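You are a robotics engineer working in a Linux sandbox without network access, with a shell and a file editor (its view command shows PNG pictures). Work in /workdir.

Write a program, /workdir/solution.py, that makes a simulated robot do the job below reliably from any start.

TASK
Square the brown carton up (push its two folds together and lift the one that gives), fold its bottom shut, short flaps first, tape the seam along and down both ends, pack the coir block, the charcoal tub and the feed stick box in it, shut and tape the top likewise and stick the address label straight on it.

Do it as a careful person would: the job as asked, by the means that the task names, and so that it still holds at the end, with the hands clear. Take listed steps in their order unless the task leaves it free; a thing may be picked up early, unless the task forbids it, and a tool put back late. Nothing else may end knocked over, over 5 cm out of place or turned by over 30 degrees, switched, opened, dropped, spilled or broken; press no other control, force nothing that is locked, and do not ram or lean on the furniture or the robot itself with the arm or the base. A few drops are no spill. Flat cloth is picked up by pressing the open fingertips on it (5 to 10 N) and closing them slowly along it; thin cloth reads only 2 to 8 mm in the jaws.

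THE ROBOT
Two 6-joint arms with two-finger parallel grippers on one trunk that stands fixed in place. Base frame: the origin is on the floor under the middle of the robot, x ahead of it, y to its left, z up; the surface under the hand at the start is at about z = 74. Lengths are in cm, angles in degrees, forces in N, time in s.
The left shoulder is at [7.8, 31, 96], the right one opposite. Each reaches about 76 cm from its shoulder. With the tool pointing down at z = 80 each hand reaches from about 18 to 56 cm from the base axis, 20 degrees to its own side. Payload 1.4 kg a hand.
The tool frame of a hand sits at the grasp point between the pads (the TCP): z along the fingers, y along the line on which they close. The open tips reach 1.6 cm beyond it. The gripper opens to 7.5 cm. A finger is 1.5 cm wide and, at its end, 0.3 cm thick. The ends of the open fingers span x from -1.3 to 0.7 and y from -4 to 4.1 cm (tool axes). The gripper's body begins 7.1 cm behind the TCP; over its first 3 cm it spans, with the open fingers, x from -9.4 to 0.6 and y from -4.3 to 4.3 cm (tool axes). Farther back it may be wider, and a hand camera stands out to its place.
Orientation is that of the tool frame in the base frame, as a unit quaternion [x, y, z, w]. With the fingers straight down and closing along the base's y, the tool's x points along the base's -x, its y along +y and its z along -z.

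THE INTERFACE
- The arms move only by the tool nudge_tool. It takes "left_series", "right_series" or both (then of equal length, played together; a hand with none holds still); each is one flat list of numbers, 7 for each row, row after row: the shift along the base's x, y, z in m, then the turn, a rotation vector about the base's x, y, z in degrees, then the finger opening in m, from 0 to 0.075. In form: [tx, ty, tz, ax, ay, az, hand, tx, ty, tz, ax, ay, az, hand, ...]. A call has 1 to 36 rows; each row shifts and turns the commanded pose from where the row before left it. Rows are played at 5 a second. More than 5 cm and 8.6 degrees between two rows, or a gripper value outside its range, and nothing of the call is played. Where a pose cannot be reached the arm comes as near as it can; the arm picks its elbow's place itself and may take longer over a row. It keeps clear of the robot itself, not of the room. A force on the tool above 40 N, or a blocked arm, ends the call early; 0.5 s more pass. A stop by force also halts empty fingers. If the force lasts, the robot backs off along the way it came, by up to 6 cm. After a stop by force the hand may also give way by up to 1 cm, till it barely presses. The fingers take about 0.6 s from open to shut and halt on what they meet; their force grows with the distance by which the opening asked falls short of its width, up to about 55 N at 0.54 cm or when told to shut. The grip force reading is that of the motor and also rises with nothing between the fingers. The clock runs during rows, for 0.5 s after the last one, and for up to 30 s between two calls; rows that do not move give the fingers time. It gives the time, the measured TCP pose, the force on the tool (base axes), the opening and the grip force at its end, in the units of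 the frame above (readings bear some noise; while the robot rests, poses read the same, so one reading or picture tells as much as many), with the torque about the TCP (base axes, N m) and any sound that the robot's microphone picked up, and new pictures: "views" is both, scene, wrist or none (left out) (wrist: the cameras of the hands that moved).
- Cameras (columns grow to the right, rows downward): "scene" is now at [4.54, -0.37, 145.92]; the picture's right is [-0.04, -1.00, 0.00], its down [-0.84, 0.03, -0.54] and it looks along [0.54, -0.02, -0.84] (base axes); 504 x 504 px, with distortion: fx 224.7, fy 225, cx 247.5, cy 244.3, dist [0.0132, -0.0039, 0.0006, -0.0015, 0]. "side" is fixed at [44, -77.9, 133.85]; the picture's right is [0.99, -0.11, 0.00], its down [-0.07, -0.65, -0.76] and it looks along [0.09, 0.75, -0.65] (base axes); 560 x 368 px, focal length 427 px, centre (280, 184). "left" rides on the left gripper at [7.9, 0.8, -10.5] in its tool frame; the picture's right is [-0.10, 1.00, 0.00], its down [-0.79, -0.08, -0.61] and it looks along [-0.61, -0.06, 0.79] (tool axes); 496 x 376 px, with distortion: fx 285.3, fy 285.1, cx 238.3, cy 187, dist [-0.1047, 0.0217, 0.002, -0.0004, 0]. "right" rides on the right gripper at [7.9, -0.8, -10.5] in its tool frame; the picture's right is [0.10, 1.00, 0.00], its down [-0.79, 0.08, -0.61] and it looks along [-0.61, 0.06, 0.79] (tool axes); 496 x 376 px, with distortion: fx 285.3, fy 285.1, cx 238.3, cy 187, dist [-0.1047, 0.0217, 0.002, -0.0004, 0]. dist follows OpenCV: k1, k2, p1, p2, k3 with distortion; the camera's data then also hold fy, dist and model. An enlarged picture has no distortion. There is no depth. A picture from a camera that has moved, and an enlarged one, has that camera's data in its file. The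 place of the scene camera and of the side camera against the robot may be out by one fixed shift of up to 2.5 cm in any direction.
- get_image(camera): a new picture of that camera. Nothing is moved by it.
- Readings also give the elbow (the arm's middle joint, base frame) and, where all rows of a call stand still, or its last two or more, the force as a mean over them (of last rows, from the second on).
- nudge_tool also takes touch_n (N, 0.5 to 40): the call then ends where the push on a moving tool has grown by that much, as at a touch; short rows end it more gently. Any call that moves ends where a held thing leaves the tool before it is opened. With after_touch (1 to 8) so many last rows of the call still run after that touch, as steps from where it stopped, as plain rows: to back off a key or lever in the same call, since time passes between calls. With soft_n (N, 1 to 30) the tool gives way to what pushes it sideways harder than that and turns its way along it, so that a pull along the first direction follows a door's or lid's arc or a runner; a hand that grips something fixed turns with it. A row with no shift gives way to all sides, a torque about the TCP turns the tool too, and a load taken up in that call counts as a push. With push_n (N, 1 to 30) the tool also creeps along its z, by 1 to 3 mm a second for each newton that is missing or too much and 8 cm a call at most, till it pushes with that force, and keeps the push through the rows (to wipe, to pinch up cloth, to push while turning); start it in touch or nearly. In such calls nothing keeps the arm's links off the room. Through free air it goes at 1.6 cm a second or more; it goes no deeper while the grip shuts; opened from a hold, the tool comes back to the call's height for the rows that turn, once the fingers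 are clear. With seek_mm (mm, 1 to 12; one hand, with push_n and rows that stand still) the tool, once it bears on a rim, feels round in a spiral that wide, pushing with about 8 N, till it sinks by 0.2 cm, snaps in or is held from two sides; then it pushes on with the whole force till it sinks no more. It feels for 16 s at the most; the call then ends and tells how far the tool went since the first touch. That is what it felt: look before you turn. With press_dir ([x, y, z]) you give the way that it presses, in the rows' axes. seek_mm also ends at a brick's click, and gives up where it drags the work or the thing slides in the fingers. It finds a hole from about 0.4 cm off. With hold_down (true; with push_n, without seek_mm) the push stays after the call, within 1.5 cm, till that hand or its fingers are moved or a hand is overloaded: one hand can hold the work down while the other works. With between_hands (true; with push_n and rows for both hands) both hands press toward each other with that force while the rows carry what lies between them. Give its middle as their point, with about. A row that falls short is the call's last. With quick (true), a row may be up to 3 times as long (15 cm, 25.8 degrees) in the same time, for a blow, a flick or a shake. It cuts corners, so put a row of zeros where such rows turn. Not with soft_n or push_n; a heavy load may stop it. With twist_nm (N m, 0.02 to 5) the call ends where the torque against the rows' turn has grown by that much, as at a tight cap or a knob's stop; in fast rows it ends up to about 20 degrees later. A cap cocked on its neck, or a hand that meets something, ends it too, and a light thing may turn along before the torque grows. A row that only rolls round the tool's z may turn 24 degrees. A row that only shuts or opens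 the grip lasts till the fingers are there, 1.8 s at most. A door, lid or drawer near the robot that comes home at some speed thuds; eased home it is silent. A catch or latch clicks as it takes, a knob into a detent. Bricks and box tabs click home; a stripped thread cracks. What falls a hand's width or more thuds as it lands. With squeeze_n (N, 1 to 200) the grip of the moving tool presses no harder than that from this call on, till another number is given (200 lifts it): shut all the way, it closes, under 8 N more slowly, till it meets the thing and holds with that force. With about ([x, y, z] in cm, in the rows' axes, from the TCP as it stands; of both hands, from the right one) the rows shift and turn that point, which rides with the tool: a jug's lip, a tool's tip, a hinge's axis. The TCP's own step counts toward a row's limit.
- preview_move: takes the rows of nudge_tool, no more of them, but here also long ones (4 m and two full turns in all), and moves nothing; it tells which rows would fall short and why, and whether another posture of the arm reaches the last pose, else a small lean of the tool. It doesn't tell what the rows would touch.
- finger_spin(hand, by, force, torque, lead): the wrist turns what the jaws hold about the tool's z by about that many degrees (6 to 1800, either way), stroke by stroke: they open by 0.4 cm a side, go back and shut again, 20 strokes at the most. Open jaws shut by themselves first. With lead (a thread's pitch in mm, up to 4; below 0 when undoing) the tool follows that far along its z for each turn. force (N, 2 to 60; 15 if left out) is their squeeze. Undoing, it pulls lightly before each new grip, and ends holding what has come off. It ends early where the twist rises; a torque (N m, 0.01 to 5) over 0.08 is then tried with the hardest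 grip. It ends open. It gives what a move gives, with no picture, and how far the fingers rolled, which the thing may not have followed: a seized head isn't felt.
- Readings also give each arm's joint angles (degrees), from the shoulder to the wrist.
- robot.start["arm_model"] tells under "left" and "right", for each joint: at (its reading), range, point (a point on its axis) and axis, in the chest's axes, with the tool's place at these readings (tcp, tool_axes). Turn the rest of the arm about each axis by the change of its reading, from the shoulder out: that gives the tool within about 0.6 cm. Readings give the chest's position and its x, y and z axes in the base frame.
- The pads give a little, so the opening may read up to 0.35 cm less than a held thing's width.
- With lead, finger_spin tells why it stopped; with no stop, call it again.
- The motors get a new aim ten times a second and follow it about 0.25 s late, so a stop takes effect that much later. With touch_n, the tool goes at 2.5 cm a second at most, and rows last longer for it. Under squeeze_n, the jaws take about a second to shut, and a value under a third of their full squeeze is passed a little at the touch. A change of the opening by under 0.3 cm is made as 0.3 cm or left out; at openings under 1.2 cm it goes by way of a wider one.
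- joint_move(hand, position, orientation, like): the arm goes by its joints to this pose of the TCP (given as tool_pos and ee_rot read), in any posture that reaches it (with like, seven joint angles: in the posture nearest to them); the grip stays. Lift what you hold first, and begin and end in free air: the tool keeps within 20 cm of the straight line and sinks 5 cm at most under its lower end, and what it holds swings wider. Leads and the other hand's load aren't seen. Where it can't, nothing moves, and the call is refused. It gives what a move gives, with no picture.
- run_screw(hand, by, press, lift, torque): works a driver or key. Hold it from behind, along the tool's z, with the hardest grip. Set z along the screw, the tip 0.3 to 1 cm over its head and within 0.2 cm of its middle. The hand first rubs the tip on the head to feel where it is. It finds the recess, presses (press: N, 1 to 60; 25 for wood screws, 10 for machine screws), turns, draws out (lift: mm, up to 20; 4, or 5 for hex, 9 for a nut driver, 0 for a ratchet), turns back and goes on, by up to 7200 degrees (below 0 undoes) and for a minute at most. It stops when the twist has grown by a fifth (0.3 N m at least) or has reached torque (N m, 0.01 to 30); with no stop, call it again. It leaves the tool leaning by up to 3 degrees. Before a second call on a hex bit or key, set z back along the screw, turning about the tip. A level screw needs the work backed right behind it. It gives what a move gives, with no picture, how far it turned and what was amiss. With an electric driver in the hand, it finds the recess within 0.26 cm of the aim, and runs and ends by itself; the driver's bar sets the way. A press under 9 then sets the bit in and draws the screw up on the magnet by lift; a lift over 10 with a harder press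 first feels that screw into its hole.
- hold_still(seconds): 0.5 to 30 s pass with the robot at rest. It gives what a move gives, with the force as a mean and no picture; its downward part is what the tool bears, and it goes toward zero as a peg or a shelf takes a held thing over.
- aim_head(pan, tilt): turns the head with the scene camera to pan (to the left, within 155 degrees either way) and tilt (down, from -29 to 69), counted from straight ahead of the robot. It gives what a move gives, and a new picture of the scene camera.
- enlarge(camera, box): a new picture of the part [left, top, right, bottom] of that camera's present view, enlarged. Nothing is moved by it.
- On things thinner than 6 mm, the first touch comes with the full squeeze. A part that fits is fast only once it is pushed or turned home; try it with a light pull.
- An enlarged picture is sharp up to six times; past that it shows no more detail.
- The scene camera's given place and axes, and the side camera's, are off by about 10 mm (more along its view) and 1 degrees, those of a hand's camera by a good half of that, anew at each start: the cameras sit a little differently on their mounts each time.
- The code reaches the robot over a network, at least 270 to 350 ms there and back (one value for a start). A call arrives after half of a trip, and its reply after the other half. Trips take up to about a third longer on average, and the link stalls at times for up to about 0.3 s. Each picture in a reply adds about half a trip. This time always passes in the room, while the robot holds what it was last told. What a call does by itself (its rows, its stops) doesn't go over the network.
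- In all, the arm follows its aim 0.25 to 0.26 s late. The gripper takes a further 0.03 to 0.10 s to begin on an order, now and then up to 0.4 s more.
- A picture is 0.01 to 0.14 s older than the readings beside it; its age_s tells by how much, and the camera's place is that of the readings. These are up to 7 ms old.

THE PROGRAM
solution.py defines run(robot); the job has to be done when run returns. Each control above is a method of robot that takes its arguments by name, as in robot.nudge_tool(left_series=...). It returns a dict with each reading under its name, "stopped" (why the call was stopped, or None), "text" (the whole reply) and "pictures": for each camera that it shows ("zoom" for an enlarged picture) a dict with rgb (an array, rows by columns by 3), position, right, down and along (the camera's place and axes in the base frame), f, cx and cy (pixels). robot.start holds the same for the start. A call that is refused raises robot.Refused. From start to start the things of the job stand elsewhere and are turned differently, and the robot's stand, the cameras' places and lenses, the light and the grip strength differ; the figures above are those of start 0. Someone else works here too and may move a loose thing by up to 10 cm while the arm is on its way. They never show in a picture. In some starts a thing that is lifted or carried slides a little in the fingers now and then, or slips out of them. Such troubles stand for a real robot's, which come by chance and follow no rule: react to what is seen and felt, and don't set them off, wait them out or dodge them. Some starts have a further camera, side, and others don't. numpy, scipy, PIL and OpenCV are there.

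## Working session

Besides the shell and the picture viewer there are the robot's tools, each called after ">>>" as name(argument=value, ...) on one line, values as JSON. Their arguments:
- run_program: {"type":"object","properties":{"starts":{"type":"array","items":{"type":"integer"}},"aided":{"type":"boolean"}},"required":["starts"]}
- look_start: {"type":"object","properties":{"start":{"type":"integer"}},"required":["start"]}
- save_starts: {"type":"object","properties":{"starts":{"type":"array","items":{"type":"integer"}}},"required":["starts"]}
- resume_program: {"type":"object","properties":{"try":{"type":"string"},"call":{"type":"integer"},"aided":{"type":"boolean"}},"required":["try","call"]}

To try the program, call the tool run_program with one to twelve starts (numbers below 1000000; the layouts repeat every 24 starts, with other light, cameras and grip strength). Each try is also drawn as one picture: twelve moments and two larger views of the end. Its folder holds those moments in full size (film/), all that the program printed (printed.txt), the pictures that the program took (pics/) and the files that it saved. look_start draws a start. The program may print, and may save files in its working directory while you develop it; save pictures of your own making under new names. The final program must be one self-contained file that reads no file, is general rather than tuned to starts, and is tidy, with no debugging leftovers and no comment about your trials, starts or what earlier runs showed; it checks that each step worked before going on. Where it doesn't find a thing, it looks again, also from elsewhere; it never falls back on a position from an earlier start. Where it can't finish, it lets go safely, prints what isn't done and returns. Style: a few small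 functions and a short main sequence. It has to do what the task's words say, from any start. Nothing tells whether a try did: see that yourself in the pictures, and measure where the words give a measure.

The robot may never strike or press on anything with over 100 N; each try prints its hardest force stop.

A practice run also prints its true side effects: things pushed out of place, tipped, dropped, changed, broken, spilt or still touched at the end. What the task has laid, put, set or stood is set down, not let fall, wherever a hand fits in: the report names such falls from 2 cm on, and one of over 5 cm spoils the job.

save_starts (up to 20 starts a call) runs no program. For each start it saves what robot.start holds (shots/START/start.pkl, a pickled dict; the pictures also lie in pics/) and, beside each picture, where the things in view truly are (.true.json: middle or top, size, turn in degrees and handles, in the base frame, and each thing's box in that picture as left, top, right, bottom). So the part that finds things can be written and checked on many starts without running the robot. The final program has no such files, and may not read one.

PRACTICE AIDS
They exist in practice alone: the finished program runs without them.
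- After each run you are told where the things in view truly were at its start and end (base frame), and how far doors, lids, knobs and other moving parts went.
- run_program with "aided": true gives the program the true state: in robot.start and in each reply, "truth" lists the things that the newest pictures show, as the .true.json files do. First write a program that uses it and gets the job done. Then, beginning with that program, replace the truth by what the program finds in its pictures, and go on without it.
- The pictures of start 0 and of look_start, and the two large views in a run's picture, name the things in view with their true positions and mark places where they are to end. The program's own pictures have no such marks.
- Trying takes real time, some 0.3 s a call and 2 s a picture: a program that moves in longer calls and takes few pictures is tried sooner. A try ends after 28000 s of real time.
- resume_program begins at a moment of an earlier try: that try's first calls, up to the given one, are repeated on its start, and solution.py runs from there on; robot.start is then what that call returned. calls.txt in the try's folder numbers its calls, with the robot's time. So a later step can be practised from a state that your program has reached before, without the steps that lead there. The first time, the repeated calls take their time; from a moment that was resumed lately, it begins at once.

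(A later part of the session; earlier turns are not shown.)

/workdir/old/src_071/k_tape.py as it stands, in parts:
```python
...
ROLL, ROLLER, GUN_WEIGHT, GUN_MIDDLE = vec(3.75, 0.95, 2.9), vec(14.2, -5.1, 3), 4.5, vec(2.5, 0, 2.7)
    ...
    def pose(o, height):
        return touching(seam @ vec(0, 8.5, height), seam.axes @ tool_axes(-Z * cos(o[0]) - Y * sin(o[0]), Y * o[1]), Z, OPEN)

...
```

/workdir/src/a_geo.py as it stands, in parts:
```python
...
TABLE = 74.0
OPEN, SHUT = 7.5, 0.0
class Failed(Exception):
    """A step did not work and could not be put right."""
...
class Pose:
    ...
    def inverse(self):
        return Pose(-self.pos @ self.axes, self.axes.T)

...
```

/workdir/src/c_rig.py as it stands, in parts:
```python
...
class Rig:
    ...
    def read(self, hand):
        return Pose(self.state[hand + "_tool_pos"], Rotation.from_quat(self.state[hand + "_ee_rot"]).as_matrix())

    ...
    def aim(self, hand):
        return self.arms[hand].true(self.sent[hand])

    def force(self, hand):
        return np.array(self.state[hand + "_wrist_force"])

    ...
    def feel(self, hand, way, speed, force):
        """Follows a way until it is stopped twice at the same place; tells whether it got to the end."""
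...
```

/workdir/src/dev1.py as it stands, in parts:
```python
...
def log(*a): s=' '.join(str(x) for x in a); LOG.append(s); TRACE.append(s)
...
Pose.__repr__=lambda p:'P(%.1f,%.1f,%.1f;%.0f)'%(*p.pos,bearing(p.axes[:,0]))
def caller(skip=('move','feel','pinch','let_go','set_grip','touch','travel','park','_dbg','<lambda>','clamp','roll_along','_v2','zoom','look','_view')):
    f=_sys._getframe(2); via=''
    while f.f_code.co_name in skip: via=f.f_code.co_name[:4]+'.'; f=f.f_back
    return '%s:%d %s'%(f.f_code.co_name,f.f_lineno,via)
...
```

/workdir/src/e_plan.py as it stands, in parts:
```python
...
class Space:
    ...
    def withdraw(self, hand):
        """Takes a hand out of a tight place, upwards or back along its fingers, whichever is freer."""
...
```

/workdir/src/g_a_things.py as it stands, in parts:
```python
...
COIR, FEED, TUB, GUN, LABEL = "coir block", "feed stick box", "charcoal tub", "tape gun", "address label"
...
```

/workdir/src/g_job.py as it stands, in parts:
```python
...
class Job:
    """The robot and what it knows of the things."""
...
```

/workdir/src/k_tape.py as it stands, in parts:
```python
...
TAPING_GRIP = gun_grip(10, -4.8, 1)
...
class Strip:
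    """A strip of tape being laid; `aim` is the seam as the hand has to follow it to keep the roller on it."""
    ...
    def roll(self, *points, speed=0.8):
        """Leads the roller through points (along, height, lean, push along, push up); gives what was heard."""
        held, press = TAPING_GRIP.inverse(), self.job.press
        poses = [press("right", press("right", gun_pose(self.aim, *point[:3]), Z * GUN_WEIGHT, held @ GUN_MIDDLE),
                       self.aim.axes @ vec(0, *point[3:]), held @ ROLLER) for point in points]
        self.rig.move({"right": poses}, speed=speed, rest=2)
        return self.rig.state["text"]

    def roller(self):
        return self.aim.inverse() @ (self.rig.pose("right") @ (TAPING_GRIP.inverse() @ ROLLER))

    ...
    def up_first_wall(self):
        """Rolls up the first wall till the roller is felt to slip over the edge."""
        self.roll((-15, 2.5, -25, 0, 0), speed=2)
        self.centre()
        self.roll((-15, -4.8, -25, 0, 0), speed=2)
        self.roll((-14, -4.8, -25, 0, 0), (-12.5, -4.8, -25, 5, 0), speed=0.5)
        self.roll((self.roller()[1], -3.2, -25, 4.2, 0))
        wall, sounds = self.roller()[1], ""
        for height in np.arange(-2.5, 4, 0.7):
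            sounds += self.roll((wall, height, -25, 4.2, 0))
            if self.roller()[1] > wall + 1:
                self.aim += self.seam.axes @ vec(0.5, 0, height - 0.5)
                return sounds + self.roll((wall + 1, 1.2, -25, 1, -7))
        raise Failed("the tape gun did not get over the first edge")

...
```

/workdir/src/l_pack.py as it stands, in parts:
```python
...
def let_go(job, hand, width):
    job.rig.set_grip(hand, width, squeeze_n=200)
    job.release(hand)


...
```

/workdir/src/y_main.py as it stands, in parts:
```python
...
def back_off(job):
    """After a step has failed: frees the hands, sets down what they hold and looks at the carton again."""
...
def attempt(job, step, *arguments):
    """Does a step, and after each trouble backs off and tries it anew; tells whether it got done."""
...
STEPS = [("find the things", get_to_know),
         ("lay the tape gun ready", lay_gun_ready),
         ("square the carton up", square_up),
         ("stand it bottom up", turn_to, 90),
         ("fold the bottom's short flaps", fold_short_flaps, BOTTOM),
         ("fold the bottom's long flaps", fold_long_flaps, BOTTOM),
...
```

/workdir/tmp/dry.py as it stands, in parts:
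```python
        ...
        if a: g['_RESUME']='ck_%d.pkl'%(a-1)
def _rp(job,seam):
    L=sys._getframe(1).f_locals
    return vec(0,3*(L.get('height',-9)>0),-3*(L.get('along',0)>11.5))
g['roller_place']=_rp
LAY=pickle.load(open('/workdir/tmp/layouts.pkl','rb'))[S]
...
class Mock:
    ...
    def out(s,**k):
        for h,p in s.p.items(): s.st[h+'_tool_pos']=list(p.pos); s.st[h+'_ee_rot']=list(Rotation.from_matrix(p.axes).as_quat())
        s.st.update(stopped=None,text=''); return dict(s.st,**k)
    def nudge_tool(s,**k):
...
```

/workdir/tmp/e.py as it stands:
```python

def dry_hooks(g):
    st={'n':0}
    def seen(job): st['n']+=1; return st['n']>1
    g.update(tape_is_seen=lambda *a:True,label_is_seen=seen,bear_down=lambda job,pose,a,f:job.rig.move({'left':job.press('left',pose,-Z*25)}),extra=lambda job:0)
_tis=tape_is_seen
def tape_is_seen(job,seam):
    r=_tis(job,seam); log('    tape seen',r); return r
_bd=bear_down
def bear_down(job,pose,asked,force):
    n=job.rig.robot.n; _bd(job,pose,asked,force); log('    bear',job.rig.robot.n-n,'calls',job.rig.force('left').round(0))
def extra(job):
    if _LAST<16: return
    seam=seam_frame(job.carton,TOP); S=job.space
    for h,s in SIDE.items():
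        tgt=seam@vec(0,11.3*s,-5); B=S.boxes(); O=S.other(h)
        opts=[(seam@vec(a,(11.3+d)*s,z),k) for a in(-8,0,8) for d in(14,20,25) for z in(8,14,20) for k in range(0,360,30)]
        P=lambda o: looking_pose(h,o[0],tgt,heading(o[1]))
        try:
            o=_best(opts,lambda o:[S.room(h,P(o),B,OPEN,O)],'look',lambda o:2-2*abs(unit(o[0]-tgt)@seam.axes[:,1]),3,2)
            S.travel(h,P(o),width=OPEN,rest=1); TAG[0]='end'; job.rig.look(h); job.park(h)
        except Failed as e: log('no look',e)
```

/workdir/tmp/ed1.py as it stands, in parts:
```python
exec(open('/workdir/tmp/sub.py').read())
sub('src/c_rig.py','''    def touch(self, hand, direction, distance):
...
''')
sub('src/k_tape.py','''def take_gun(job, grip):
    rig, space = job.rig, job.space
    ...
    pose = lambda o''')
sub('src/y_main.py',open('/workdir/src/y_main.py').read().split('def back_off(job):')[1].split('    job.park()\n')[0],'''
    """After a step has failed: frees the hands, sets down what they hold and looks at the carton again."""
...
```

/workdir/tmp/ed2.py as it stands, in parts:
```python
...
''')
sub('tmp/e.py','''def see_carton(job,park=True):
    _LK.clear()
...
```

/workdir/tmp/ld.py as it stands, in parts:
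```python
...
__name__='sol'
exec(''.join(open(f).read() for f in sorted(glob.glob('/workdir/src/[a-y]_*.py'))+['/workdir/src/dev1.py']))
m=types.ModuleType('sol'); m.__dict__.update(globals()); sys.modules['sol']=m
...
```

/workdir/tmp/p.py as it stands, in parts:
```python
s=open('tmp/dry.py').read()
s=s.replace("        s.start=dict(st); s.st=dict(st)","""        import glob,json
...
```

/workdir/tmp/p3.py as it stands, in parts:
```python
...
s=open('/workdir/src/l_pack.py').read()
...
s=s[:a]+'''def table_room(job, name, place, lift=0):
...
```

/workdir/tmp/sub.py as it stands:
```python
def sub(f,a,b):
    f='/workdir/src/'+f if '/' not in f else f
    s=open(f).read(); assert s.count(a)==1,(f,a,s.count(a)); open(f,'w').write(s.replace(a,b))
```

```bash
cd /workdir && python - <<'E'
exec(open('tmp/sub.py').read())
sub('src/k_tape.py','''        self.roll((-14, -4.8, -25, 0, 0), (-12.5, -4.8, -25, 5, 0), speed=0.5)
        self.roll((self.roller()[1], -3.2, -25, 4.2, 0))
''','''        start = self.roll((-14, -4.8, -25, 0, 0), (-12.5, -4.8, -25, 5, 0), speed=0.5)
        if " rip" not in start + self.roll((self.roller()[1], -3.2, -25, 4.2, 0)):
            raise Failed("the tape did not stick on the first wall")
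''')
sub('tmp/dry.py','''def _rp(job,seam):''','def _rp(s):')
sub('tmp/dry.py',"g['roller_place']=_rp","Strip.roller=_rp; Strip.centre=lambda s:0")
sub('tmp/dry.py',"stopped=None,text=''","stopped=None,text=' rip'")
sub('src/dev1.py',"'roll_along'","'roll','_roll2'")
open('src/y_main.py','a').write('''

def give_up(job):
    """Sets down whatever is still held, frees the hands and puts the gun back, as far as that can be done."""
    rig = job.rig
    with suppress(Failed, rig.robot.Refused):
        back_off(job)
    for hand in list(job.held):
        with suppress(Failed, rig.robot.Refused):
            rig.feel(hand, [rig.aim(hand) + Z * (TABLE + 2 - rig.aim(hand).pos[2])], 1, 12)
            let_go(job, hand, OPEN)
            job.space.withdraw(hand)
    if GUN in job.turned:
        attempt(job, put_gun_back)


def run(robot):
    job = Job(robot)
    for number, (_, step, *arguments) in enumerate(STEPS):
        if not attempt(job, step, *arguments):
            give_up(job)
            print("Not done: %s." % "; ".join(what for what, *_ in STEPS[number:]))
            return
    print("The parcel is packed, taped and labelled.")
''')
open('tmp/e.py','a').write('''
_roll=Strip.roll; _centre=Strip.centre
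def _roll2(s,*p,**k):
    t=_roll(s,*p,**k); h=''.join(l for l in t.splitlines() if 'heard' in l); h=h.replace('heard:','').replace('rip','r').replace('snap','S').replace(' ','').replace(',','') or '.'
    s.txt=getattr(s,'txt','')+' '+h
    TRACE.append('      roll %s -> %s F%s %s'%(np.array(p[-1]).round(1),(s.aim.inverse()@(s.rig.pose('right')@(TAPING_GRIP.inverse()@ROLLER))).round(1),(s.rig.force('right')@s.seam.axes).round(0),h)); return t
def _centre2(s):
    a=s.aim.pos; _centre(s); d=(a-s.aim.pos)@s.seam.axes[:,0]; s.txt+=' [%+.1f]'%d if d else ' [?]'; TRACE.append('      centre %.2f'%d)
Strip.roll=_roll2; Strip.centre=_centre2
_cut=Strip.cut
def _cut2(s):
    s.txt+=' |'; _cut(s); log('    strip',s.txt)
Strip.cut=_cut2
''')
E
head -16 src/a_geo.py; sed -n '/^def let_go/,/^$/p' src/*.py
```

```text
import copy
from collections import namedtuple
from itertools import chain, product, repeat

import cv2
import numpy as np
from scipy.ndimage import map_coordinates
from scipy.optimize import least_squares
from scipy.spatial.transform import Rotation

X, Y, Z = np.eye(3)
SIDE = {"left": 1.0, "right": -1.0}
TABLE = 74.0
OPEN, SHUT = 7.5, 0.0


def let_go(job, hand, width):
    job.rig.set_grip(hand, width, squeeze_n=200)
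    job.release(hand)
```

```bash
cd /workdir && sed -i 's/^from itertools import/from contextlib import suppress\nfrom itertools import/' src/a_geo.py && ./m 0-16 && (python tmp/dry.py 0 & python tmp/dry.py 5; wait) 2>&1 | cut -c1-200 | head -20
```

```text
 0 step 16 ok troubles 0 real 23

 5 step 16 ok troubles 0 real 25
```

>>> run_program(starts=[0,1,2,3,4,5,6,7], aided=true)

```text
start 0: the program ran to its end; ended at 1613 s after 519 calls; force stops 0; side effects: swap feed was dropped, not set down; feed stick box was let fall 8 cm into its place; picture: runs/082_start0/film.png
truly, at the start (base frame, cm): coir block middle [48.6, 3.6, 75.8], turned 7.0 degrees; brown carton inside top [40.8, -13.5, 81.8], turned -93.0 degrees; charcoal tub middle [68.4, -2.0, 76.8], turned -6.0 degrees; feed stick box middle [50.8, 15.9, 75.5], turned -97.0 degrees; address label middle [62.9, 12.0, 81.5], turned -83.0 degrees; brown carton back bottom flap middle [35.5, -28.2, 75.1], turned to 0.0 degrees (shut 90.0, open 0.0); brown carton front bottom flap middle [36.3, -13.2, 74.2], turned to 0.0 degrees (shut 90.0, open 0.0); brown carton right bottom flap middle [35.7, -31.7, 74.4], turned to -0.0 degrees (shut 90.0, open 0.0); brown carton left bottom flap middle [36.9, -9.7, 74.8], turned to 0.0 degrees (shut 90.0, open 0.0); brown carton back wall middle [44.4, -28.7, 75.1], turned to 178.0 degrees (shut 90.0, open 0.0); brown carton right wall middle [44.1, -32.2, 74.4], turned to 2.0 degrees (shut 90.0, open 0.0); brown carton left wall middle [45.4, -10.2, 74.8], turned to 2.0 degrees (shut 90.0, open 0.0); brown carton back top flap middle [53.2, -29.2, 75.1], turned to 0.0 degrees (shut 90.0, open 0.0); brown carton front top flap middle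 [54.1, -14.2, 74.2], turned to 0.0 degrees (shut 90.0, open 0.0); brown carton left top flap middle [53.9, -10.7, 74.8], turned to 0.0 degrees (shut 90.0, open 0.0); green tape gun middle [46.9, -49.0, 76.9], turned 5.0 degrees
truly, at the end (base frame, cm): brown carton middle [48.7, -19.6, 79.2], turned -62.0 degrees; coir block middle [46.6, -22.3, 76.5], turned -67.0 degrees; brown carton inside top [41.9, -23.2, 74.8], turned -62.0 degrees; charcoal tub middle [68.4, -2.0, 76.8], turned -6.0 degrees; feed stick box middle [36.3, 11.3, 75.5], turned -48.0 degrees; address label middle [62.9, 12.0, 81.5], turned -83.0 degrees; green tape gun middle [39.4, -64.4, 76.9], turned 38.0 degrees; brown carton back top flap middle [35.5, -27.3, 88.1], turned to -0.1 degrees (shut 90.0, open 0.0); brown carton right top flap middle [47.4, -33.4, 87.7], turned to -1.4 degrees (shut 90.0, open 0.0); brown carton back wall middle [35.5, -27.3, 79.2], turned to 92.5 degrees (shut 90.0, open 0.0); brown carton right wall middle [47.3, -33.3, 79.2], turned to 87.5 degrees (shut 90.0, open 0.0); brown carton back bottom flap middle [38.8, -25.5, 74.2], turned to 90.3 degrees (shut 90.0, open 0.0); brown carton right bottom flap middle [45.4, -30.0, 74.6], turned to 90.0 degrees (shut 90.0, open 0.0)
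truly, parts that move: brown carton back bottom flap turns from 90 (shut) to 0 (open) degrees: 0 at the start, -18.2 to 90.4 on the way, 90.3 at the end; brown carton front bottom flap turns from 90 (shut) to 0 (open) degrees: 0 at the start, -3 to 90.4 on the way, 90.2 at the end; brown carton right bottom flap turns from 90 (shut) to 0 (open) degrees: -0 at the start, -2 to 150.3 on the way, 90 at the end; brown carton left bottom flap turns from 90 (shut) to 0 (open) degrees: 0 at the start, 0 to 146.8 on the way, 89.9 at the end; brown carton back wall turns from 90 (shut) to 0 (open) degrees: 178 at the start, 45 to 178 on the way, 92.5 at the end; brown carton right wall turns from 90 (shut) to 0 (open) degrees: 2 at the start, 2 to 135 on the way, 87.5 at the end; brown carton left wall turns from 90 (shut) to 0 (open) degrees: 2 at the start, 2 to 135 on the way, 87.5 at the end; brown carton back top flap turns from 90 (shut) to 0 (open) degrees: 0 at the start, -1.8 to 3.6 on the way, -0.1 at the end
step 9 FAILED Failed('gave up') troubles 8 real 2763

start 1: the program ran to its end; ended at 1751 s after 530 calls; force stops 0; side effects: none; picture: runs/082_start1/film.png
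truly, at the start (base frame, cm): brown carton middle [43.0, -14.5, 74.2], turned -90.0 degrees; coir block middle [34.0, 3.0, 75.8], turned -2.0 degrees; brown carton inside top [38.5, -14.5, 81.8], turned -90.0 degrees; charcoal tub middle [35.0, 15.2, 76.8], turned -20.0 degrees; feed stick box middle [45.6, 13.3, 75.5], turned 180.0 degrees; address label middle [54.5, 7.0, 81.5], turned -90.0 degrees; brown carton back bottom flap middle [34.1, -29.5, 75.1], turned to 0.0 degrees (shut 90.0, open 0.0); brown carton back wall middle [43.0, -29.5, 75.1], turned to 178.0 degrees (shut 90.0, open 0.0); brown carton right bottom flap middle [34.5, -33.0, 74.4], turned to -0.0 degrees (shut 90.0, open 0.0); brown carton front bottom flap middle [34.1, -14.5, 74.2], turned to 0.0 degrees (shut 90.0, open 0.0); brown carton right wall middle [43.0, -33.0, 74.4], turned to 2.0 degrees (shut 90.0, open 0.0); brown carton left bottom flap middle [34.5, -11.0, 74.8], turned to 0.0 degrees (shut 90.0, open 0.0); brown carton left wall middle [43.0, -11.0, 74.8], turned to 2.0 degrees (shut 90.0, open 0.0); brown carton back top flap middle [51.9, -29.5, 75.1], turned to 0.0 degrees (shut 90.0, open 0.0); brown carton right top flap middle [51.5, -33.0, 74.4], turned to -0.0 degrees (shut 90.0, open 0.0); brown carton front top flap middle [51.9, -14.5, 74.2], turned to 0.0 degrees (shut 90.0, open 0.0)
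truly, at the end (base frame, cm): brown carton middle [49.7, -20.3, 79.2], turned -60.0 degrees; coir block middle [47.8, -22.6, 76.5], turned -59.0 degrees; brown carton inside top [43.1, -24.2, 74.8], turned -60.0 degrees; charcoal tub middle [41.8, -23.7, 77.1], turned -26.0 degrees; feed stick box middle [45.1, -30.2, 76.2], turned 117.0 degrees; address label middle [45.6, -23.2, 84.5], turned -150.0 degrees; green tape gun middle [43.8, -50.6, 76.9], turned 4.0 degrees; brown carton back wall middle [36.4, -28.1, 79.2], turned to 90.1 degrees (shut 90.0, open 0.0); brown carton back top flap middle [39.7, -26.1, 84.3], turned to 90.2 degrees (shut 90.0, open 0.0); brown carton right top flap middle [46.8, -30.5, 83.9], turned to 90.0 degrees (shut 90.0, open 0.0); brown carton right wall middle [48.7, -33.8, 79.2], turned to 89.9 degrees (shut 90.0, open 0.0); brown carton back bottom flap middle [39.7, -26.1, 74.2], turned to 90.0 degrees (shut 90.0, open 0.0)
truly, parts that move: brown carton back bottom flap turns from 90 (shut) to 0 (open) degrees: 0 at the start, -18.7 to 90.4 on the way, 90 at the end; brown carton back wall turns from 90 (shut) to 0 (open) degrees: 178 at the start, 45 to 178 on the way, 90.1 at the end; brown carton right bottom flap turns from 90 (shut) to 0 (open) degrees: -0 at the start, -2.3 to 150.5 on the way, 89.7 at the end; brown carton front bottom flap turns from 90 (shut) to 0 (open) degrees: 0 at the start, -3.5 to 90.3 on the way, 90 at the end; brown carton right wall turns from 90 (shut) to 0 (open) degrees: 2 at the start, 2 to 135 on the way, 89.9 at the end; brown carton left bottom flap turns from 90 (shut) to 0 (open) degrees: 0 at the start, 0 to 145.8 on the way, 89.7 at the end; brown carton left wall turns from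 90 (shut) to 0 (open) degrees: 2 at the start, 2 to 135 on the way, 89.9 at the end; brown carton back top flap turns from 90 (shut) to 0 (open) degrees: 0 at the start, -2.8 to 90.3 on the way, 90.2 at the end
step 16 ok troubles 0 real 3319

start 2: the program ran to its end; ended at 1820 s after 566 calls; force stops 0; side effects: none; picture: runs/082_start2/film.png
truly, at the start (base frame, cm): brown carton middle [37.1, -8.8, 74.2], turned -92.0 degrees; coir block middle [41.0, 13.5, 75.8], turned -56.0 degrees; brown carton inside top [32.6, -8.7, 81.8], turned -92.0 degrees; charcoal tub middle [29.3, 18.8, 76.8], turned 56.0 degrees; feed stick box middle [41.8, 24.5, 75.5], turned 168.0 degrees; address label middle [57.8, 14.6, 81.5], turned -83.0 degrees; brown carton front bottom flap middle [28.2, -8.5, 74.2], turned to 0.0 degrees (shut 90.0, open 0.0); brown carton left bottom flap middle [28.8, -5.0, 74.8], turned to 0.0 degrees (shut 90.0, open 0.0); brown carton left wall middle [37.2, -5.3, 74.8], turned to 2.0 degrees (shut 90.0, open 0.0); brown carton back bottom flap middle [27.6, -23.4, 75.1], turned to 0.0 degrees (shut 90.0, open 0.0); brown carton back wall middle [36.5, -23.8, 75.1], turned to 178.0 degrees (shut 90.0, open 0.0); brown carton left top flap middle [45.7, -5.7, 74.8], turned to 0.0 degrees (shut 90.0, open 0.0); brown carton front top flap middle [46.0, -9.2, 74.2], turned to 0.0 degrees (shut 90.0, open 0.0); brown carton back top flap middle [45.3, -24.2, 75.1], turned to 0.0 degrees (shut 90.0, open 0.0); label feeder middle [60.4, 14.9, 77.7], turned -83.0 degrees; green tape gun middle [46.0, -42.6, 76.9], turned 12.0 degrees
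truly, at the end (base frame, cm): brown carton middle [47.9, -17.2, 79.2], turned -60.0 degrees; coir block middle [45.5, -18.8, 76.5], turned -61.0 degrees; brown carton inside top [41.3, -21.0, 74.8], turned -60.0 degrees; charcoal tub middle [39.7, -21.1, 77.1], turned 132.0 degrees; feed stick box middle [43.0, -27.5, 76.2], turned -60.0 degrees; address label middle [44.1, -19.8, 84.5], turned -148.0 degrees; green tape gun middle [45.4, -42.7, 76.9], turned 13.0 degrees; brown carton back wall middle [34.9, -25.4, 79.2], turned to 92.5 degrees (shut 90.0, open 0.0); brown carton back top flap middle [38.2, -23.5, 84.3], turned to 90.2 degrees (shut 90.0, open 0.0); brown carton right top flap middle [45.0, -27.8, 83.9], turned to 90.0 degrees (shut 90.0, open 0.0); brown carton right wall middle [47.0, -31.0, 79.2], turned to 87.5 degrees (shut 90.0, open 0.0)
truly, parts that move: brown carton front bottom flap turns from 90 (shut) to 0 (open) degrees: 0 at the start, -4.4 to 90.3 on the way, 90 at the end; brown carton left bottom flap turns from 90 (shut) to 0 (open) degrees: 0 at the start, 0 to 147.6 on the way, 89.7 at the end; brown carton left wall turns from 90 (shut) to 0 (open) degrees: 2 at the start, 2 to 135 on the way, 87.5 at the end; brown carton back bottom flap turns from 90 (shut) to 0 (open) degrees: 0 at the start, -17.4 to 90.3 on the way, 90 at the end; brown carton back wall turns from 90 (shut) to 0 (open) degrees: 178 at the start, 45 to 178 on the way, 92.5 at the end; brown carton left top flap turns from 90 (shut) to 0 (open) degrees: 0 at the start, 0 to 148.1 on the way, 90 at the end; brown carton front top flap turns from 90 (shut) to 0 (open) degrees: 0 at the start, -0.6 to 90.3 on the way, 90.3 at the end; brown carton back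 top flap turns from 90 (shut) to 0 (open) degrees: 0 at the start, -1.7 to 90.3 on the way, 90.2 at the end
step 16 ok troubles 0 real 3333

start 3: the program ran to its end; ended at 1558 s after 497 calls; force stops 0; side effects: none; picture: runs/082_start3/film.png
truly, at the start (base frame, cm): coir block middle [38.6, 15.2, 75.8], turned -4.0 degrees; brown carton inside top [41.8, -4.9, 81.8], turned -87.0 degrees; charcoal tub middle [47.3, 23.6, 76.8], turned 163.0 degrees; feed stick box middle [48.1, 13.1, 75.5], turned 86.0 degrees; address label middle [57.6, 18.4, 81.5], turned -99.0 degrees; brown carton front bottom flap middle [37.4, -5.2, 74.2], turned to 0.0 degrees (shut 90.0, open 0.0); brown carton left bottom flap middle [37.6, -1.6, 74.8], turned to 0.0 degrees (shut 90.0, open 0.0); brown carton back bottom flap middle [38.3, -20.1, 75.1], turned to 0.0 degrees (shut 90.0, open 0.0); brown carton left wall middle [46.1, -1.1, 74.8], turned to 2.0 degrees (shut 90.0, open 0.0); brown carton back wall middle [47.2, -19.6, 75.1], turned to 178.0 degrees (shut 90.0, open 0.0); brown carton left top flap middle [54.5, -0.6, 74.8], turned to 0.0 degrees (shut 90.0, open 0.0); brown carton front top flap middle [55.2, -4.1, 74.2], turned to 0.0 degrees (shut 90.0, open 0.0); brown carton back top flap middle [56.1, -19.1, 75.1], turned to 0.0 degrees (shut 90.0, open 0.0); green tape gun middle [52.3, -37.1, 76.9], turned 1.0 degrees; label feeder middle [60.2, 18.0, 77.7], turned -99.0 degrees
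truly, at the end (base frame, cm): brown carton middle [50.0, -16.1, 79.2], turned -61.0 degrees; coir block middle [47.9, -18.1, 76.5], turned -61.0 degrees; brown carton inside top [43.2, -19.8, 74.8], turned -61.0 degrees; charcoal tub middle [42.0, -19.6, 77.1], turned -95.0 degrees; feed stick box middle [45.0, -26.2, 76.2], turned 118.0 degrees; address label middle [57.6, 18.4, 81.5], turned -99.0 degrees; green tape gun middle [47.1, -61.2, 76.9], turned 60.0 degrees; brown carton back top flap middle [39.3, -22.6, 86.8], turned to 48.8 degrees (shut 90.0, open 0.0); brown carton back wall middle [36.8, -24.0, 79.2], turned to 92.6 degrees (shut 90.0, open 0.0); brown carton right top flap middle [46.8, -26.6, 84.0], turned to 88.7 degrees (shut 90.0, open 0.0); brown carton right wall middle [48.7, -29.9, 79.2], turned to 87.4 degrees (shut 90.0, open 0.0)
truly, parts that move: brown carton front bottom flap turns from 90 (shut) to 0 (open) degrees: 0 at the start, -7 to 90.3 on the way, 90 at the end; brown carton left bottom flap turns from 90 (shut) to 0 (open) degrees: 0 at the start, 0 to 148.5 on the way, 89.7 at the end; brown carton back bottom flap turns from 90 (shut) to 0 (open) degrees: 0 at the start, -16.8 to 90.3 on the way, 90 at the end; brown carton left wall turns from 90 (shut) to 0 (open) degrees: 2 at the start, 2 to 135 on the way, 87.4 at the end; brown carton back wall turns from 90 (shut) to 0 (open) degrees: 178 at the start, 45 to 178 on the way, 92.6 at the end; brown carton left top flap turns from 90 (shut) to 0 (open) degrees: 0 at the start, 0 to 149.2 on the way, 90.3 at the end; brown carton front top flap turns from 90 (shut) to 0 (open) degrees: 0 at the start, -1.8 to 90.3 on the way, 48.7 at the end; brown carton back top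 flap turns from 90 (shut) to 0 (open) degrees: 0 at the start, -1.9 to 90.3 on the way, 48.8 at the end
step 13 FAILED Failed('gave up') troubles 6 real 2753

start 4: the program ran to its end; ended at 2089 s after 601 calls; force stops 0; side effects: none; picture: runs/082_start4/film.png
truly, at the start (base frame, cm): brown carton middle [45.5, -17.8, 74.2], turned -92.0 degrees; coir block middle [42.1, -0.2, 75.8], turned -4.0 degrees; brown carton inside top [41.0, -17.6, 81.8], turned -92.0 degrees; charcoal tub middle [29.0, 8.7, 76.8], turned -108.0 degrees; feed stick box middle [37.6, 9.6, 75.5], turned 100.0 degrees; address label middle [55.8, 4.0, 81.5], turned -116.0 degrees; brown carton left bottom flap middle [37.1, -14.0, 74.8], turned to 0.0 degrees (shut 90.0, open 0.0); brown carton front bottom flap middle [36.6, -17.5, 74.2], turned to 0.0 degrees (shut 90.0, open 0.0); brown carton back bottom flap middle [36.1, -32.5, 75.1], turned to 0.0 degrees (shut 90.0, open 0.0); brown carton left wall middle [45.6, -14.3, 74.8], turned to 2.0 degrees (shut 90.0, open 0.0); label feeder middle [58.1, 2.9, 77.7], turned -116.0 degrees; brown carton back wall middle [45.0, -32.8, 75.1], turned to 178.0 degrees (shut 90.0, open 0.0); brown carton left top flap middle [54.0, -14.5, 74.8], turned to 0.0 degrees (shut 90.0, open 0.0); brown carton front top flap middle [54.3, -18.0, 74.2], turned to 0.0 degrees (shut 90.0, open 0.0); brown carton back top flap middle [53.9, -33.0, 75.1], turned to 0.0 degrees (shut 90.0, open 0.0)
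truly, at the end (base frame, cm): brown carton middle [49.4, -22.7, 79.2], turned -59.0 degrees; coir block middle [47.7, -25.7, 76.4], turned 120.0 degrees; brown carton inside top [42.8, -26.7, 74.8], turned -59.0 degrees; charcoal tub middle [41.1, -26.4, 77.1], turned -130.0 degrees; feed stick box middle [44.7, -33.2, 76.2], turned -62.0 degrees; address label middle [45.9, -24.8, 84.5], turned -149.0 degrees; green tape gun middle [44.0, -53.3, 76.9], turned -16.0 degrees; brown carton back wall middle [36.2, -30.7, 79.2], turned to 90.2 degrees (shut 90.0, open 0.0); brown carton back top flap middle [39.5, -28.7, 84.3], turned to 90.2 degrees (shut 90.0, open 0.0); brown carton right top flap middle [46.6, -33.0, 83.9], turned to 90.0 degrees (shut 90.0, open 0.0); brown carton right wall middle [48.5, -36.3, 79.2], turned to 89.8 degrees (shut 90.0, open 0.0); brown carton back bottom flap middle [39.5, -28.7, 74.2], turned to 90.0 degrees (shut 90.0, open 0.0); brown carton left top flap middle [39.0, -20.4, 83.9], turned to 90.0 degrees (shut 90.0, open 0.0); brown carton front top flap middle [46.1, -24.7, 84.3], turned to 90.3 degrees (shut 90.0, open 0.0)
truly, parts that move: brown carton left bottom flap turns from 90 (shut) to 0 (open) degrees: 0 at the start, 0 to 147.1 on the way, 89.7 at the end; brown carton front bottom flap turns from 90 (shut) to 0 (open) degrees: 0 at the start, -2.4 to 90.3 on the way, 90 at the end; brown carton back bottom flap turns from 90 (shut) to 0 (open) degrees: 0 at the start, -18.1 to 90.3 on the way, 90 at the end; brown carton left wall turns from 90 (shut) to 0 (open) degrees: 2 at the start, 2 to 135 on the way, 89.8 at the end; brown carton back wall turns from 90 (shut) to 0 (open) degrees: 178 at the start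, 45 to 178 on the way, 90.2 at the end; brown carton left top flap turns from 90 (shut) to 0 (open) degrees: 0 at the start, 0 to 145 on the way, 90 at the end; brown carton front top flap turns from 90 (shut) to 0 (open) degrees: 0 at the start, -1.1 to 90.3 on the way, 90.3 at the end; brown carton back top flap turns from 90 (shut) to 0 (open) degrees: 0 at the start, -1.4 to 90.3 on the way, 90.2 at the end
step 16 ok troubles 2 real 3885

start 5: the program ran to its end; ended at 2435 s after 812 calls; force stops 0; side effects: none; picture: runs/082_start5/film.png
truly, at the start (base frame, cm): brown carton middle [37.6, -7.4, 74.2], turned -67.0 degrees; coir block middle [28.6, 10.7, 75.8], turned 1.0 degrees; brown carton inside top [33.5, -9.2, 81.8], turned -67.0 degrees; charcoal tub middle [39.5, 10.3, 76.8], turned 107.0 degrees; feed stick box middle [33.9, 21.9, 75.5], turned -14.0 degrees; address label middle [52.9, 14.2, 81.5], turned -91.0 degrees; brown carton left bottom flap middle [28.5, -7.6, 74.8], turned to 0.0 degrees (shut 90.0, open 0.0); brown carton front bottom flap middle [29.5, -10.9, 74.2], turned to 0.0 degrees (shut 90.0, open 0.0); label feeder middle [55.5, 14.2, 77.7], turned -91.0 degrees; brown carton left wall middle [36.2, -4.2, 74.8], turned to 2.0 degrees (shut 90.0, open 0.0); brown carton left top flap middle [44.0, -0.8, 74.8], turned to 0.0 degrees (shut 90.0, open 0.0); brown carton back bottom flap middle [35.4, -24.7, 75.1], turned to 0.0 degrees (shut 90.0, open 0.0); brown carton front top flap middle [45.8, -3.9, 74.2], turned to 0.0 degrees (shut 90.0, open 0.0); brown carton back wall middle [43.6, -21.2, 75.1], turned to 178.0 degrees (shut 90.0, open 0.0); brown carton right bottom flap middle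 [37.2, -27.8, 74.4], turned to -0.0 degrees (shut 90.0, open 0.0); brown carton right wall middle [45.0, -24.4, 74.4], turned to 2.0 degrees (shut 90.0, open 0.0)
truly, at the end (base frame, cm): brown carton middle [49.3, -17.5, 79.2], turned -62.0 degrees; coir block middle [47.0, -19.1, 76.5], turned 118.0 degrees; brown carton inside top [42.5, -21.1, 74.8], turned -62.0 degrees; charcoal tub middle [41.7, -21.4, 77.1], turned 82.0 degrees; feed stick box middle [44.5, -27.6, 76.2], turned 117.0 degrees; address label middle [45.4, -19.1, 84.5], turned -151.0 degrees; green tape gun middle [39.9, -41.6, 76.9], turned -10.0 degrees; brown carton back wall middle [36.0, -25.3, 79.2], turned to 92.4 degrees (shut 90.0, open 0.0); brown carton back top flap middle [39.4, -23.5, 84.3], turned to 90.1 degrees (shut 90.0, open 0.0); brown carton right top flap middle [46.0, -27.9, 83.9], turned to 90.0 degrees (shut 90.0, open 0.0); brown carton right wall middle [47.9, -31.3, 79.2], turned to 87.6 degrees (shut 90.0, open 0.0)
truly, parts that move: brown carton left bottom flap turns from 90 (shut) to 0 (open) degrees: 0 at the start, -0.3 to 148.7 on the way, 89.7 at the end; brown carton front bottom flap turns from 90 (shut) to 0 (open) degrees: 0 at the start, -4.2 to 90.3 on the way, 90 at the end; brown carton left wall turns from 90 (shut) to 0 (open) degrees: 2 at the start, 2 to 135 on the way, 87.6 at the end; brown carton left top flap turns from 90 (shut) to 0 (open) degrees: 0 at the start, 0 to 148.9 on the way, 90.1 at the end; brown carton back bottom flap turns from 90 (shut) to 0 (open) degrees: 0 at the start, -19 to 90.3 on the way, 90 at the end; brown carton front top flap turns from 90 (shut) to 0 (open) degrees: 0 at the start, -2.1 to 90.3 on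 the way, 90.3 at the end; brown carton back wall turns from 90 (shut) to 0 (open) degrees: 178 at the start, 45 to 178 on the way, 92.4 at the end; brown carton right bottom flap turns from 90 (shut) to 0 (open) degrees: -0 at the start, -0.8 to 149.9 on the way, 89.7 at the end
step 16 ok troubles 4 real 4905

start 6: the program ran to its end; ended at 956 s after 293 calls; force stops 1, the hardest at 42 N; side effects: none; picture: runs/082_start6/film.png
truly, at the start (base frame, cm): brown carton middle [43.0, -13.6, 74.2], turned -87.0 degrees; coir block middle [29.7, 1.2, 75.8], turned 12.0 degrees; brown carton inside top [38.5, -13.8, 81.8], turned -87.0 degrees; charcoal tub middle [24.5, 14.3, 76.8], turned 129.0 degrees; feed stick box middle [34.6, 10.5, 75.5], turned 18.0 degrees; address label middle [51.5, 8.1, 81.5], turned -104.0 degrees; brown carton left bottom flap middle [34.4, -10.4, 74.8], turned to 0.0 degrees (shut 90.0, open 0.0); brown carton front bottom flap middle [34.1, -13.9, 74.2], turned to 0.0 degrees (shut 90.0, open 0.0); brown carton left wall middle [42.8, -10.0, 74.8], turned to 2.0 degrees (shut 90.0, open 0.0); brown carton back bottom flap middle [34.8, -28.9, 75.1], turned to 0.0 degrees (shut 90.0, open 0.0); brown carton back wall middle [43.7, -28.5, 75.1], turned to 178.0 degrees (shut 90.0, open 0.0); brown carton right bottom flap middle [35.3, -32.4, 74.4], turned to -0.0 degrees (shut 90.0, open 0.0); brown carton left top flap middle [51.3, -9.7, 74.8], turned to 0.0 degrees (shut 90.0, open 0.0); brown carton front top flap middle [51.9, -13.2, 74.2], turned to 0.0 degrees (shut 90.0, open 0.0); brown carton right wall middle [43.8, -32.1, 74.4], turned to 2.0 degrees (shut 90.0, open 0.0); brown carton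 back top flap middle [52.5, -28.1, 75.1], turned to 0.0 degrees (shut 90.0, open 0.0)
truly, at the end (base frame, cm): brown carton middle [36.9, -23.1, 86.6], turned -58.0 degrees; coir block middle [29.7, 1.2, 75.8], turned 12.0 degrees; brown carton inside top [43.4, -19.0, 91.1], turned -58.0 degrees; charcoal tub middle [24.5, 14.3, 76.8], turned 129.0 degrees; feed stick box middle [34.6, 10.5, 75.5], turned 18.0 degrees; address label middle [51.4, 8.3, 81.5], turned -105.0 degrees; green tape gun middle [38.0, -63.1, 76.9], turned 36.0 degrees; brown carton front bottom flap middle [36.4, -23.4, 95.4], turned to -8.2 degrees (shut 90.0, open 0.0)
truly, parts that move: brown carton left bottom flap turns from 90 (shut) to 0 (open) degrees: 0 at the start, 0 to 144.6 on the way, 87.6 at the end; brown carton front bottom flap turns from 90 (shut) to 0 (open) degrees: 0 at the start, -21.5 to 0.1 on the way, -8.2 at the end; brown carton left wall turns from 90 (shut) to 0 (open) degrees: 2 at the start, 2 to 135 on the way, 87.4 at the end; brown carton back bottom flap turns from 90 (shut) to 0 (open) degrees: 0 at the start, -18.4 to 0 on the way, -6.3 at the end; brown carton back wall turns from 90 (shut) to 0 (open) degrees: 178 at the start, 45 to 178 on the way, 92.6 at the end; brown carton right bottom flap turns from 90 (shut) to 0 (open) degrees: -0 at the start, -0.9 to 145.9 on the way, 93.5 at the end; brown carton left top flap turns from 90 (shut) to 0 (open) degrees: 0 at the start, 0 to 2.6 on the way, 1.3 at the end; brown carton front top flap turns from 90 (shut) to 0 (open) degrees: 0 at the start, -21.8 to 1.4 on the way, -9.2 at the end
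step 4 FAILED Failed('gave up') troubles 9 real 1588

start 7: the program ran to its end; ended at 1920 s after 610 calls; force stops 0; side effects: none; picture: runs/082_start7/film.png
truly, at the start (base frame, cm): brown carton middle [44.2, -25.8, 74.2], turned -53.0 degrees; coir block middle [39.1, -5.4, 75.8], turned 2.0 degrees; brown carton inside top [40.6, -28.5, 81.8], turned -53.0 degrees; charcoal tub middle [40.9, 2.3, 76.8], turned 78.0 degrees; feed stick box middle [50.8, -1.6, 75.5], turned 88.0 degrees; address label middle [62.2, -5.1, 81.5], turned -84.0 degrees; brown carton left bottom flap middle [35.3, -28.1, 74.8], turned to 0.0 degrees (shut 90.0, open 0.0); brown carton front bottom flap middle [37.1, -31.1, 74.2], turned to 0.0 degrees (shut 90.0, open 0.0); brown carton left wall middle [42.1, -23.0, 74.8], turned to 2.0 degrees (shut 90.0, open 0.0); brown carton back bottom flap middle [46.2, -43.1, 75.1], turned to 0.0 degrees (shut 90.0, open 0.0); brown carton left top flap middle [48.8, -17.8, 74.8], turned to 0.0 degrees (shut 90.0, open 0.0); brown carton front top flap middle [51.3, -20.4, 74.2], turned to 0.0 degrees (shut 90.0, open 0.0); brown carton back wall middle [53.2, -37.7, 75.1], turned to 178.0 degrees (shut 90.0, open 0.0); brown carton right bottom flap middle [48.6, -45.6, 74.4], turned to -0.0 degrees (shut 90.0, open 0.0); brown carton back top flap middle [60.3, -32.3, 75.1], turned to 0.0 degrees (shut 90.0, open 0.0); green tape gun middle [50.4, -61.2, 76.9], turned -1.0 degrees
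truly, at the end (base frame, cm): brown carton middle [54.4, -22.1, 79.2], turned -61.0 degrees; coir block middle [52.4, -24.7, 76.5], turned -63.0 degrees; brown carton inside top [47.6, -25.7, 74.8], turned -61.0 degrees; charcoal tub middle [46.2, -25.3, 77.2], turned 77.0 degrees; feed stick box middle [49.3, -31.9, 76.2], turned 115.0 degrees; address label middle [62.2, -5.1, 81.5], turned -84.0 degrees; label feeder middle [64.8, -4.8, 77.7], turned -84.0 degrees; brown carton left wall middle [42.3, -15.9, 79.2], turned to 89.9 degrees (shut 90.0, open 0.0); brown carton left top flap middle [44.1, -19.3, 83.9], turned to 90.2 degrees (shut 90.0, open 0.0); brown carton left bottom flap middle [44.1, -19.3, 74.5], turned to 89.7 degrees (shut 90.0, open 0.0); brown carton front top flap middle [51.0, -23.9, 84.3], turned to 90.3 degrees (shut 90.0, open 0.0); brown carton front bottom flap middle [51.0, -23.9, 74.2], turned to 90.0 degrees (shut 90.0, open 0.0); brown carton back top flap middle [44.2, -27.6, 84.3], turned to 90.3 degrees (shut 90.0, open 0.0); brown carton back bottom flap middle [44.2, -27.6, 74.2], turned to 90.0 degrees (shut 90.0, open 0.0); brown carton back wall middle [40.9, -29.4, 79.2], turned to 90.1 degrees (shut 90.0, open 0.0); brown carton right top flap middle [51.2, -32.2, 83.9], turned to 90.0 degrees (shut 90.0, open 0.0)
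truly, parts that move: brown carton left bottom flap turns from 90 (shut) to 0 (open) degrees: 0 at the start, -0.1 to 148.3 on the way, 89.7 at the end; brown carton front bottom flap turns from 90 (shut) to 0 (open) degrees: 0 at the start, -3.3 to 90.4 on the way, 90 at the end; brown carton left wall turns from 90 (shut) to 0 (open) degrees: 2 at the start, 2 to 135 on the way, 89.9 at the end; brown carton back bottom flap turns from 90 (shut) to 0 (open) degrees: 0 at the start, -17.7 to 90.3 on the way, 90 at the end; brown carton left top flap turns from 90 (shut) to 0 (open) degrees: 0 at the start, 0 to 147.8 on the way, 90.2 at the end; brown carton front top flap turns from 90 (shut) to 0 (open) degrees: 0 at the start, -0.5 to 90.3 on the way, 90.3 at the end; brown carton back wall turns from 90 (shut) to 0 (open) degrees: 178 at the start, 45 to 178 on the way, 90.1 at the end; brown carton right bottom flap turns from 90 (shut) to 0 (open) degrees: -0 at the start, -1.6 to 149 on the way, 89.7 at the end
step 15 FAILED Failed('gave up') troubles 7 real 3425
```

```bash
cd /workdir; for s in 0 1 2 3 4 5 6 7; do echo "== $s"; grep "Trouble\|strip\|!!\|   no " runs/082_start$s/log.txt | cut -c1-210 | uniq -c; done
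```

```text
== 0
      1   !! #137 overbend:1748 set_. ['stopped in row 2 (left hand): the held thing left the tool; the commanded pose is now the measured one']
      1   !! #147 overbend:1748 set_. ['stopped in row 1 (right hand): the held thing left the tool; the commanded pose is now the measured one']
      1   !! #233 down_last_wall:1931 _rol. ['right hand out of reach, approached as far as the arm can: row 1 (row 1: the arm would meet the other arm; short by 0.3 cm and 0.0 degrees)']
      1   !! #234 down_last_wall:1931 _rol. ['right hand out of reach, approached as far as the arm can: row 1 (row 1: the arm would meet the other arm; short by 0.7 cm and 1.0 degrees)']
      1   !! #235 down_last_wall:1931 _rol. ['right hand out of reach, approached as far as the arm can: row 1 (row 1: the arm would meet the other arm; short by 0.7 cm and 1.0 degrees)']
      1   !! #236 down_last_wall:1931 _rol. ['right hand out of reach, approached as far as the arm can: row 1 (row 1: the arm would meet the other arm; short by 0.6 cm and 0.0 degrees)']
      1   !! #237 down_last_wall:1931 _rol. ['right hand out of reach, approached as far as the arm can: row 1 (row 1: the arm would meet the other arm; short by 0.6 cm and 0.0 degrees)']
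      1 Trouble: the tape gun did not get over the last edge.
      1     strip  . [+1.3] . r . . . r r . [-0.3] r [?] rr [+0.2] r [+0.1] rr [-0.1] rr . r . . r r | r S .
      1   !! #359 pick_up:1139 move. ['stopped in row 5 (right hand): the held thing left the tool; the commanded pose is now the measured one']
      1 Trouble: a move was stopped in row 5 (right hand): the held thing left the tool.
      1   !! #420 pack:2190 trav. ['stopped in row 6 (right hand): the held thing left the tool; the commanded pose is now the measured one']
      1 Trouble: a move was stopped in row 6 (right hand): the held thing left the tool.
      3 Trouble: the feed stick box is not to be seen.
      1   !! #482 withdraw:867 move. ['left hand out of reach, approached as far as the arm can: row 4 (row 4: joint 4 at its end (1 is at the shoulder); short by 0.4 cm and 0.0 degrees)']
      2 Trouble: the feed stick box is not to be seen.
== 1
      1   !! #135 overbend:1748 set_. ['stopped in row 1 (left hand): the held thing left the tool; the commanded pose is now the measured one']
      1   !! #145 overbend:1748 set_. ['stopped in row 1 (right hand): the held thing left the tool; the commanded pose is now the measured one']
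      1     strip  . [-0.9] . r r . . . . r . . [-0.0] r [-0.1] r [+0.1] r [-0.1] rr [+0.2] rr . . . . r . | . SrS .
      1   !! #357 overbend:1748 set_. ['stopped in row 2 (left hand): the held thing left the tool; the commanded pose is now the measured one']
      1     strip  . [-1.0] . r r . . r . . r . [+0.2] r [-0.2] rr [+0.1] r [-0.1] rr [+0.4] rr r . . . r r | r S .
== 2
      1   !! #149 overbend:1748 set_. ['stopped in row 1 (left hand): the held thing left the tool; the commanded pose is now the measured one']
      1     strip  . [-0.4] . r r . . . r r . [-0.3] r [+0.1] rr [+0.2] r [+0.0] rr [+0.3] rr . r . . r r | r S .
      1   !! #399 overbend:1748 set_. ['stopped in row 1 (left hand): the held thing left the tool; the commanded pose is now the measured one']
      1     strip  . [-0.3] . r r . . . r r . [-0.3] r [+0.0] rr [+0.2] r [-0.0] rr [+0.3] rr r . . . r r | . S .
== 3
      1   !! #49 leave_gun:1817 feel. ["stopped in row 7 (right hand): the force on the tool changed by as much as was asked; the commanded pose now lies on the row's line, as far along as the tool got"]
      1     strip  . [-0.3] . r r . . r . r . . [-0.4] r [-0.1] rr [-0.0] r [-0.1] rr [+0.2] rr r . . . . . | rS . . . .
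      1   !! #451 tape_seam:2012 trav. ['stopped in row 10 (right hand): the held thing left the tool; the commanded pose is now the measured one']
      1 Trouble: a move was stopped in row 10 (right hand): the held thing left the tool.
      1    no move the tape gun 0 0 [ 0.33 -1.78  1.3   3.37]
      1    no move the tape gun 1 0 [ 0.33 -1.78  1.3   2.56]
      1 Trouble: found no way to move the tape gun.
      1    no move the tape gun 0 0 [ 0.35 -1.75  1.3   3.37]
      1    no move the tape gun 1 0 [ 0.35 -1.75  1.3   2.56]
      1 Trouble: found no way to move the tape gun.
      1    no move the tape gun 0 0 [ 0.35 -1.76  1.3   3.37]
      1    no move the tape gun 1 0 [ 0.35 -1.76  1.3   2.56]
      1 Trouble: found no way to move the tape gun.
      1    no move the tape gun 0 0 [ 0.32 -1.78  1.3   3.37]
      1    no move the tape gun 1 0 [ 0.32 -1.78  1.3   2.56]
      1 Trouble: found no way to move the tape gun.
      1    no move the tape gun 0 0 [ 0.32 -1.78  1.3   3.37]
      1    no move the tape gun 1 0 [ 0.32 -1.78  1.3   2.56]
      1 Trouble: found no way to move the tape gun.
== 4
      1   !! #144 overbend:1748 set_. ['stopped in row 2 (right hand): the held thing left the tool; the commanded pose is now the measured one']
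      1     strip  . [-0.5] . r r . . . r r . . [+0.0] r [-0.2] rr [+0.0] r [-0.0] r [-0.1] rrr . r . . r r | r S .
      1 Trouble: the carton does not stand the right way up.
      1 Trouble: the coir block was not under the hand.
      1   !! #438 overbend:1748 set_. ['stopped in row 2 (left hand): the held thing left the tool; the commanded pose is now the measured one']
      1     strip  . [-0.5] . r r . . r . . r . [+0.0] r [-0.2] rr [-0.0] r [-0.1] rr [+0.1] rr . r . . r r | r S .
== 5
      1   !! #151 overbend:1748 set_. ['stopped in row 1 (left hand): the held thing left the tool; the commanded pose is now the measured one']
      1   !! #161 overbend:1748 set_. ['stopped in row 2 (right hand): the held thing left the tool; the commanded pose is now the measured one']
      1     strip  . [-0.9] . r r . . r . r . . [-0.1] r [-0.2] rr [-0.0] r [+0.0] rr [+0.1] rr r . . . . r | rS . . . .
      1   !! #404 overbend:1748 set_. ['stopped in row 2 (left hand): the held thing left the tool; the commanded pose is now the measured one']
      1    no fold a flap left 70 9.5 90 1 [-0.09  0.32  0.71  1.05  1.33  1.53  1.63  1.64  4.95  2.75  0.77  1.53  0.18  1.  ]
      1    no fold a flap left 74 9.5 90 1 [-0.26  0.18  0.6   0.98  1.29  1.51  1.63  1.64  4.95  2.75  0.77  1.53  0.1   0.93]
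      1 Trouble: found no way to fold a flap.
      1   !! #503 down_last_wall:1931 _rol. ['right hand out of reach, approached as far as the arm can: row 1 (row 1: the arm would meet the other arm; short by 0.3 cm and 0.0 degrees)']
      1   !! #504 down_last_wall:1931 _rol. ['right hand out of reach, approached as far as the arm can: row 1 (row 1: the arm would meet the other arm; short by 0.8 cm and 2.0 degrees)']
      1   !! #505 down_last_wall:1931 _rol. ['right hand out of reach, approached as far as the arm can: row 1 (row 1: the arm would meet the other arm; short by 0.7 cm and 1.0 degrees)']
      1   !! #506 down_last_wall:1931 _rol. ['right hand out of reach, approached as far as the arm can: row 1 (row 1: the arm would meet the other arm; short by 0.7 cm and 1.0 degrees)']
      1 Trouble: the tape gun did not get over the last edge.
      1   !! #508 withdraw:867 move. ['left hand out of reach, approached as far as the arm can: row 5 (row 5: the arm would meet the other arm; short by 1.0 cm and 0.0 degrees)']
      1   !! #510 withdraw:867 move. ['right hand out of reach, approached as far as the arm can: row 2 (row 2: the arm would meet the other arm; short by 1.5 cm and 0.0 degrees)']
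      1   !! #539 pick_up:1133 feel. ["stopped in row 6 (right hand): the force on the tool changed by as much as was asked; the commanded pose now lies on the row's line, as far along as the tool got"]
      1     strip  . [-0.6] . r r . . r . r . . [-0.3] r [-0.3] rr [+0.2] r [+0.1] rr [+0.1] rr r . . . . . . . r . | . . S .
      1 Trouble: the tape has a gap.
      1 Trouble: the tape gun did not get over the last edge.
      1   !! #744 cut:1944 _rol. ['right hand out of reach, approached as far as the arm can: row 9 (row 9: the arm would meet the other arm; short by 1.3 cm and 0.0 degrees)']
      1     strip  . [-0.7] . r r . . r . r . . [-0.2] r [-0.4] rr [+0.1] r [+0.1] rr [-0.0] rr . . r . . r | r S .
== 6
      3 Trouble: the left hand felt nothing where it should have.
      1   !! #116 ease_open:1476 move. ["left hand out of reach, approached as far as the arm can: row 13 (row 13: the arm would meet the robot's body; short by 0.8 cm and 0.0 degrees)"]
      1   !! #185 overbend:1748 set_. ['stopped in row 2 (left hand): the held thing left the tool; the commanded pose is now the measured one']
      1 Trouble: a short flap stands too high.
      1   !! #203 push_flaps:1718 move. ['stopped in row 18 (right hand): the force on the tool passed its limit at 42 N (the readings are from after the stop); the commanded pose is now the measured one']
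      1 Trouble: a move was stopped in row 18 (right hand): the force on the tool passed its limit at 42 N (the readings are from after the stop).
      1 Trouble: a short flap stands too high.
      3 Trouble: the carton is not to be made out.
== 7
      1   !! #149 overbend:1748 set_. ['stopped in row 2 (right hand): the held thing left the tool; the commanded pose is now the measured one']
      1   !! #159 overbend:1748 set_. ['stopped in row 2 (right hand): the held thing left the tool; the commanded pose is now the measured one']
      1     strip  . [+0.8] . r r . . . r . r [-0.1] r [-0.1] rr [+0.3] r [-0.1] rr [+0.1] rr . r . . r r | Sr S .
      1 Trouble: the coir block was not under the hand.
      1   !! #409 overbend:1748 set_. ['stopped in row 2 (left hand): the held thing left the tool; the commanded pose is now the measured one']
      1     strip  . [-0.3] . r r . . r . r . [-0.4] rr [+0.3] rr [+0.1] r [+0.2] rr [-0.0] rr r . . . r r | r S .
      6 Trouble: the address label was not under the hand.
```

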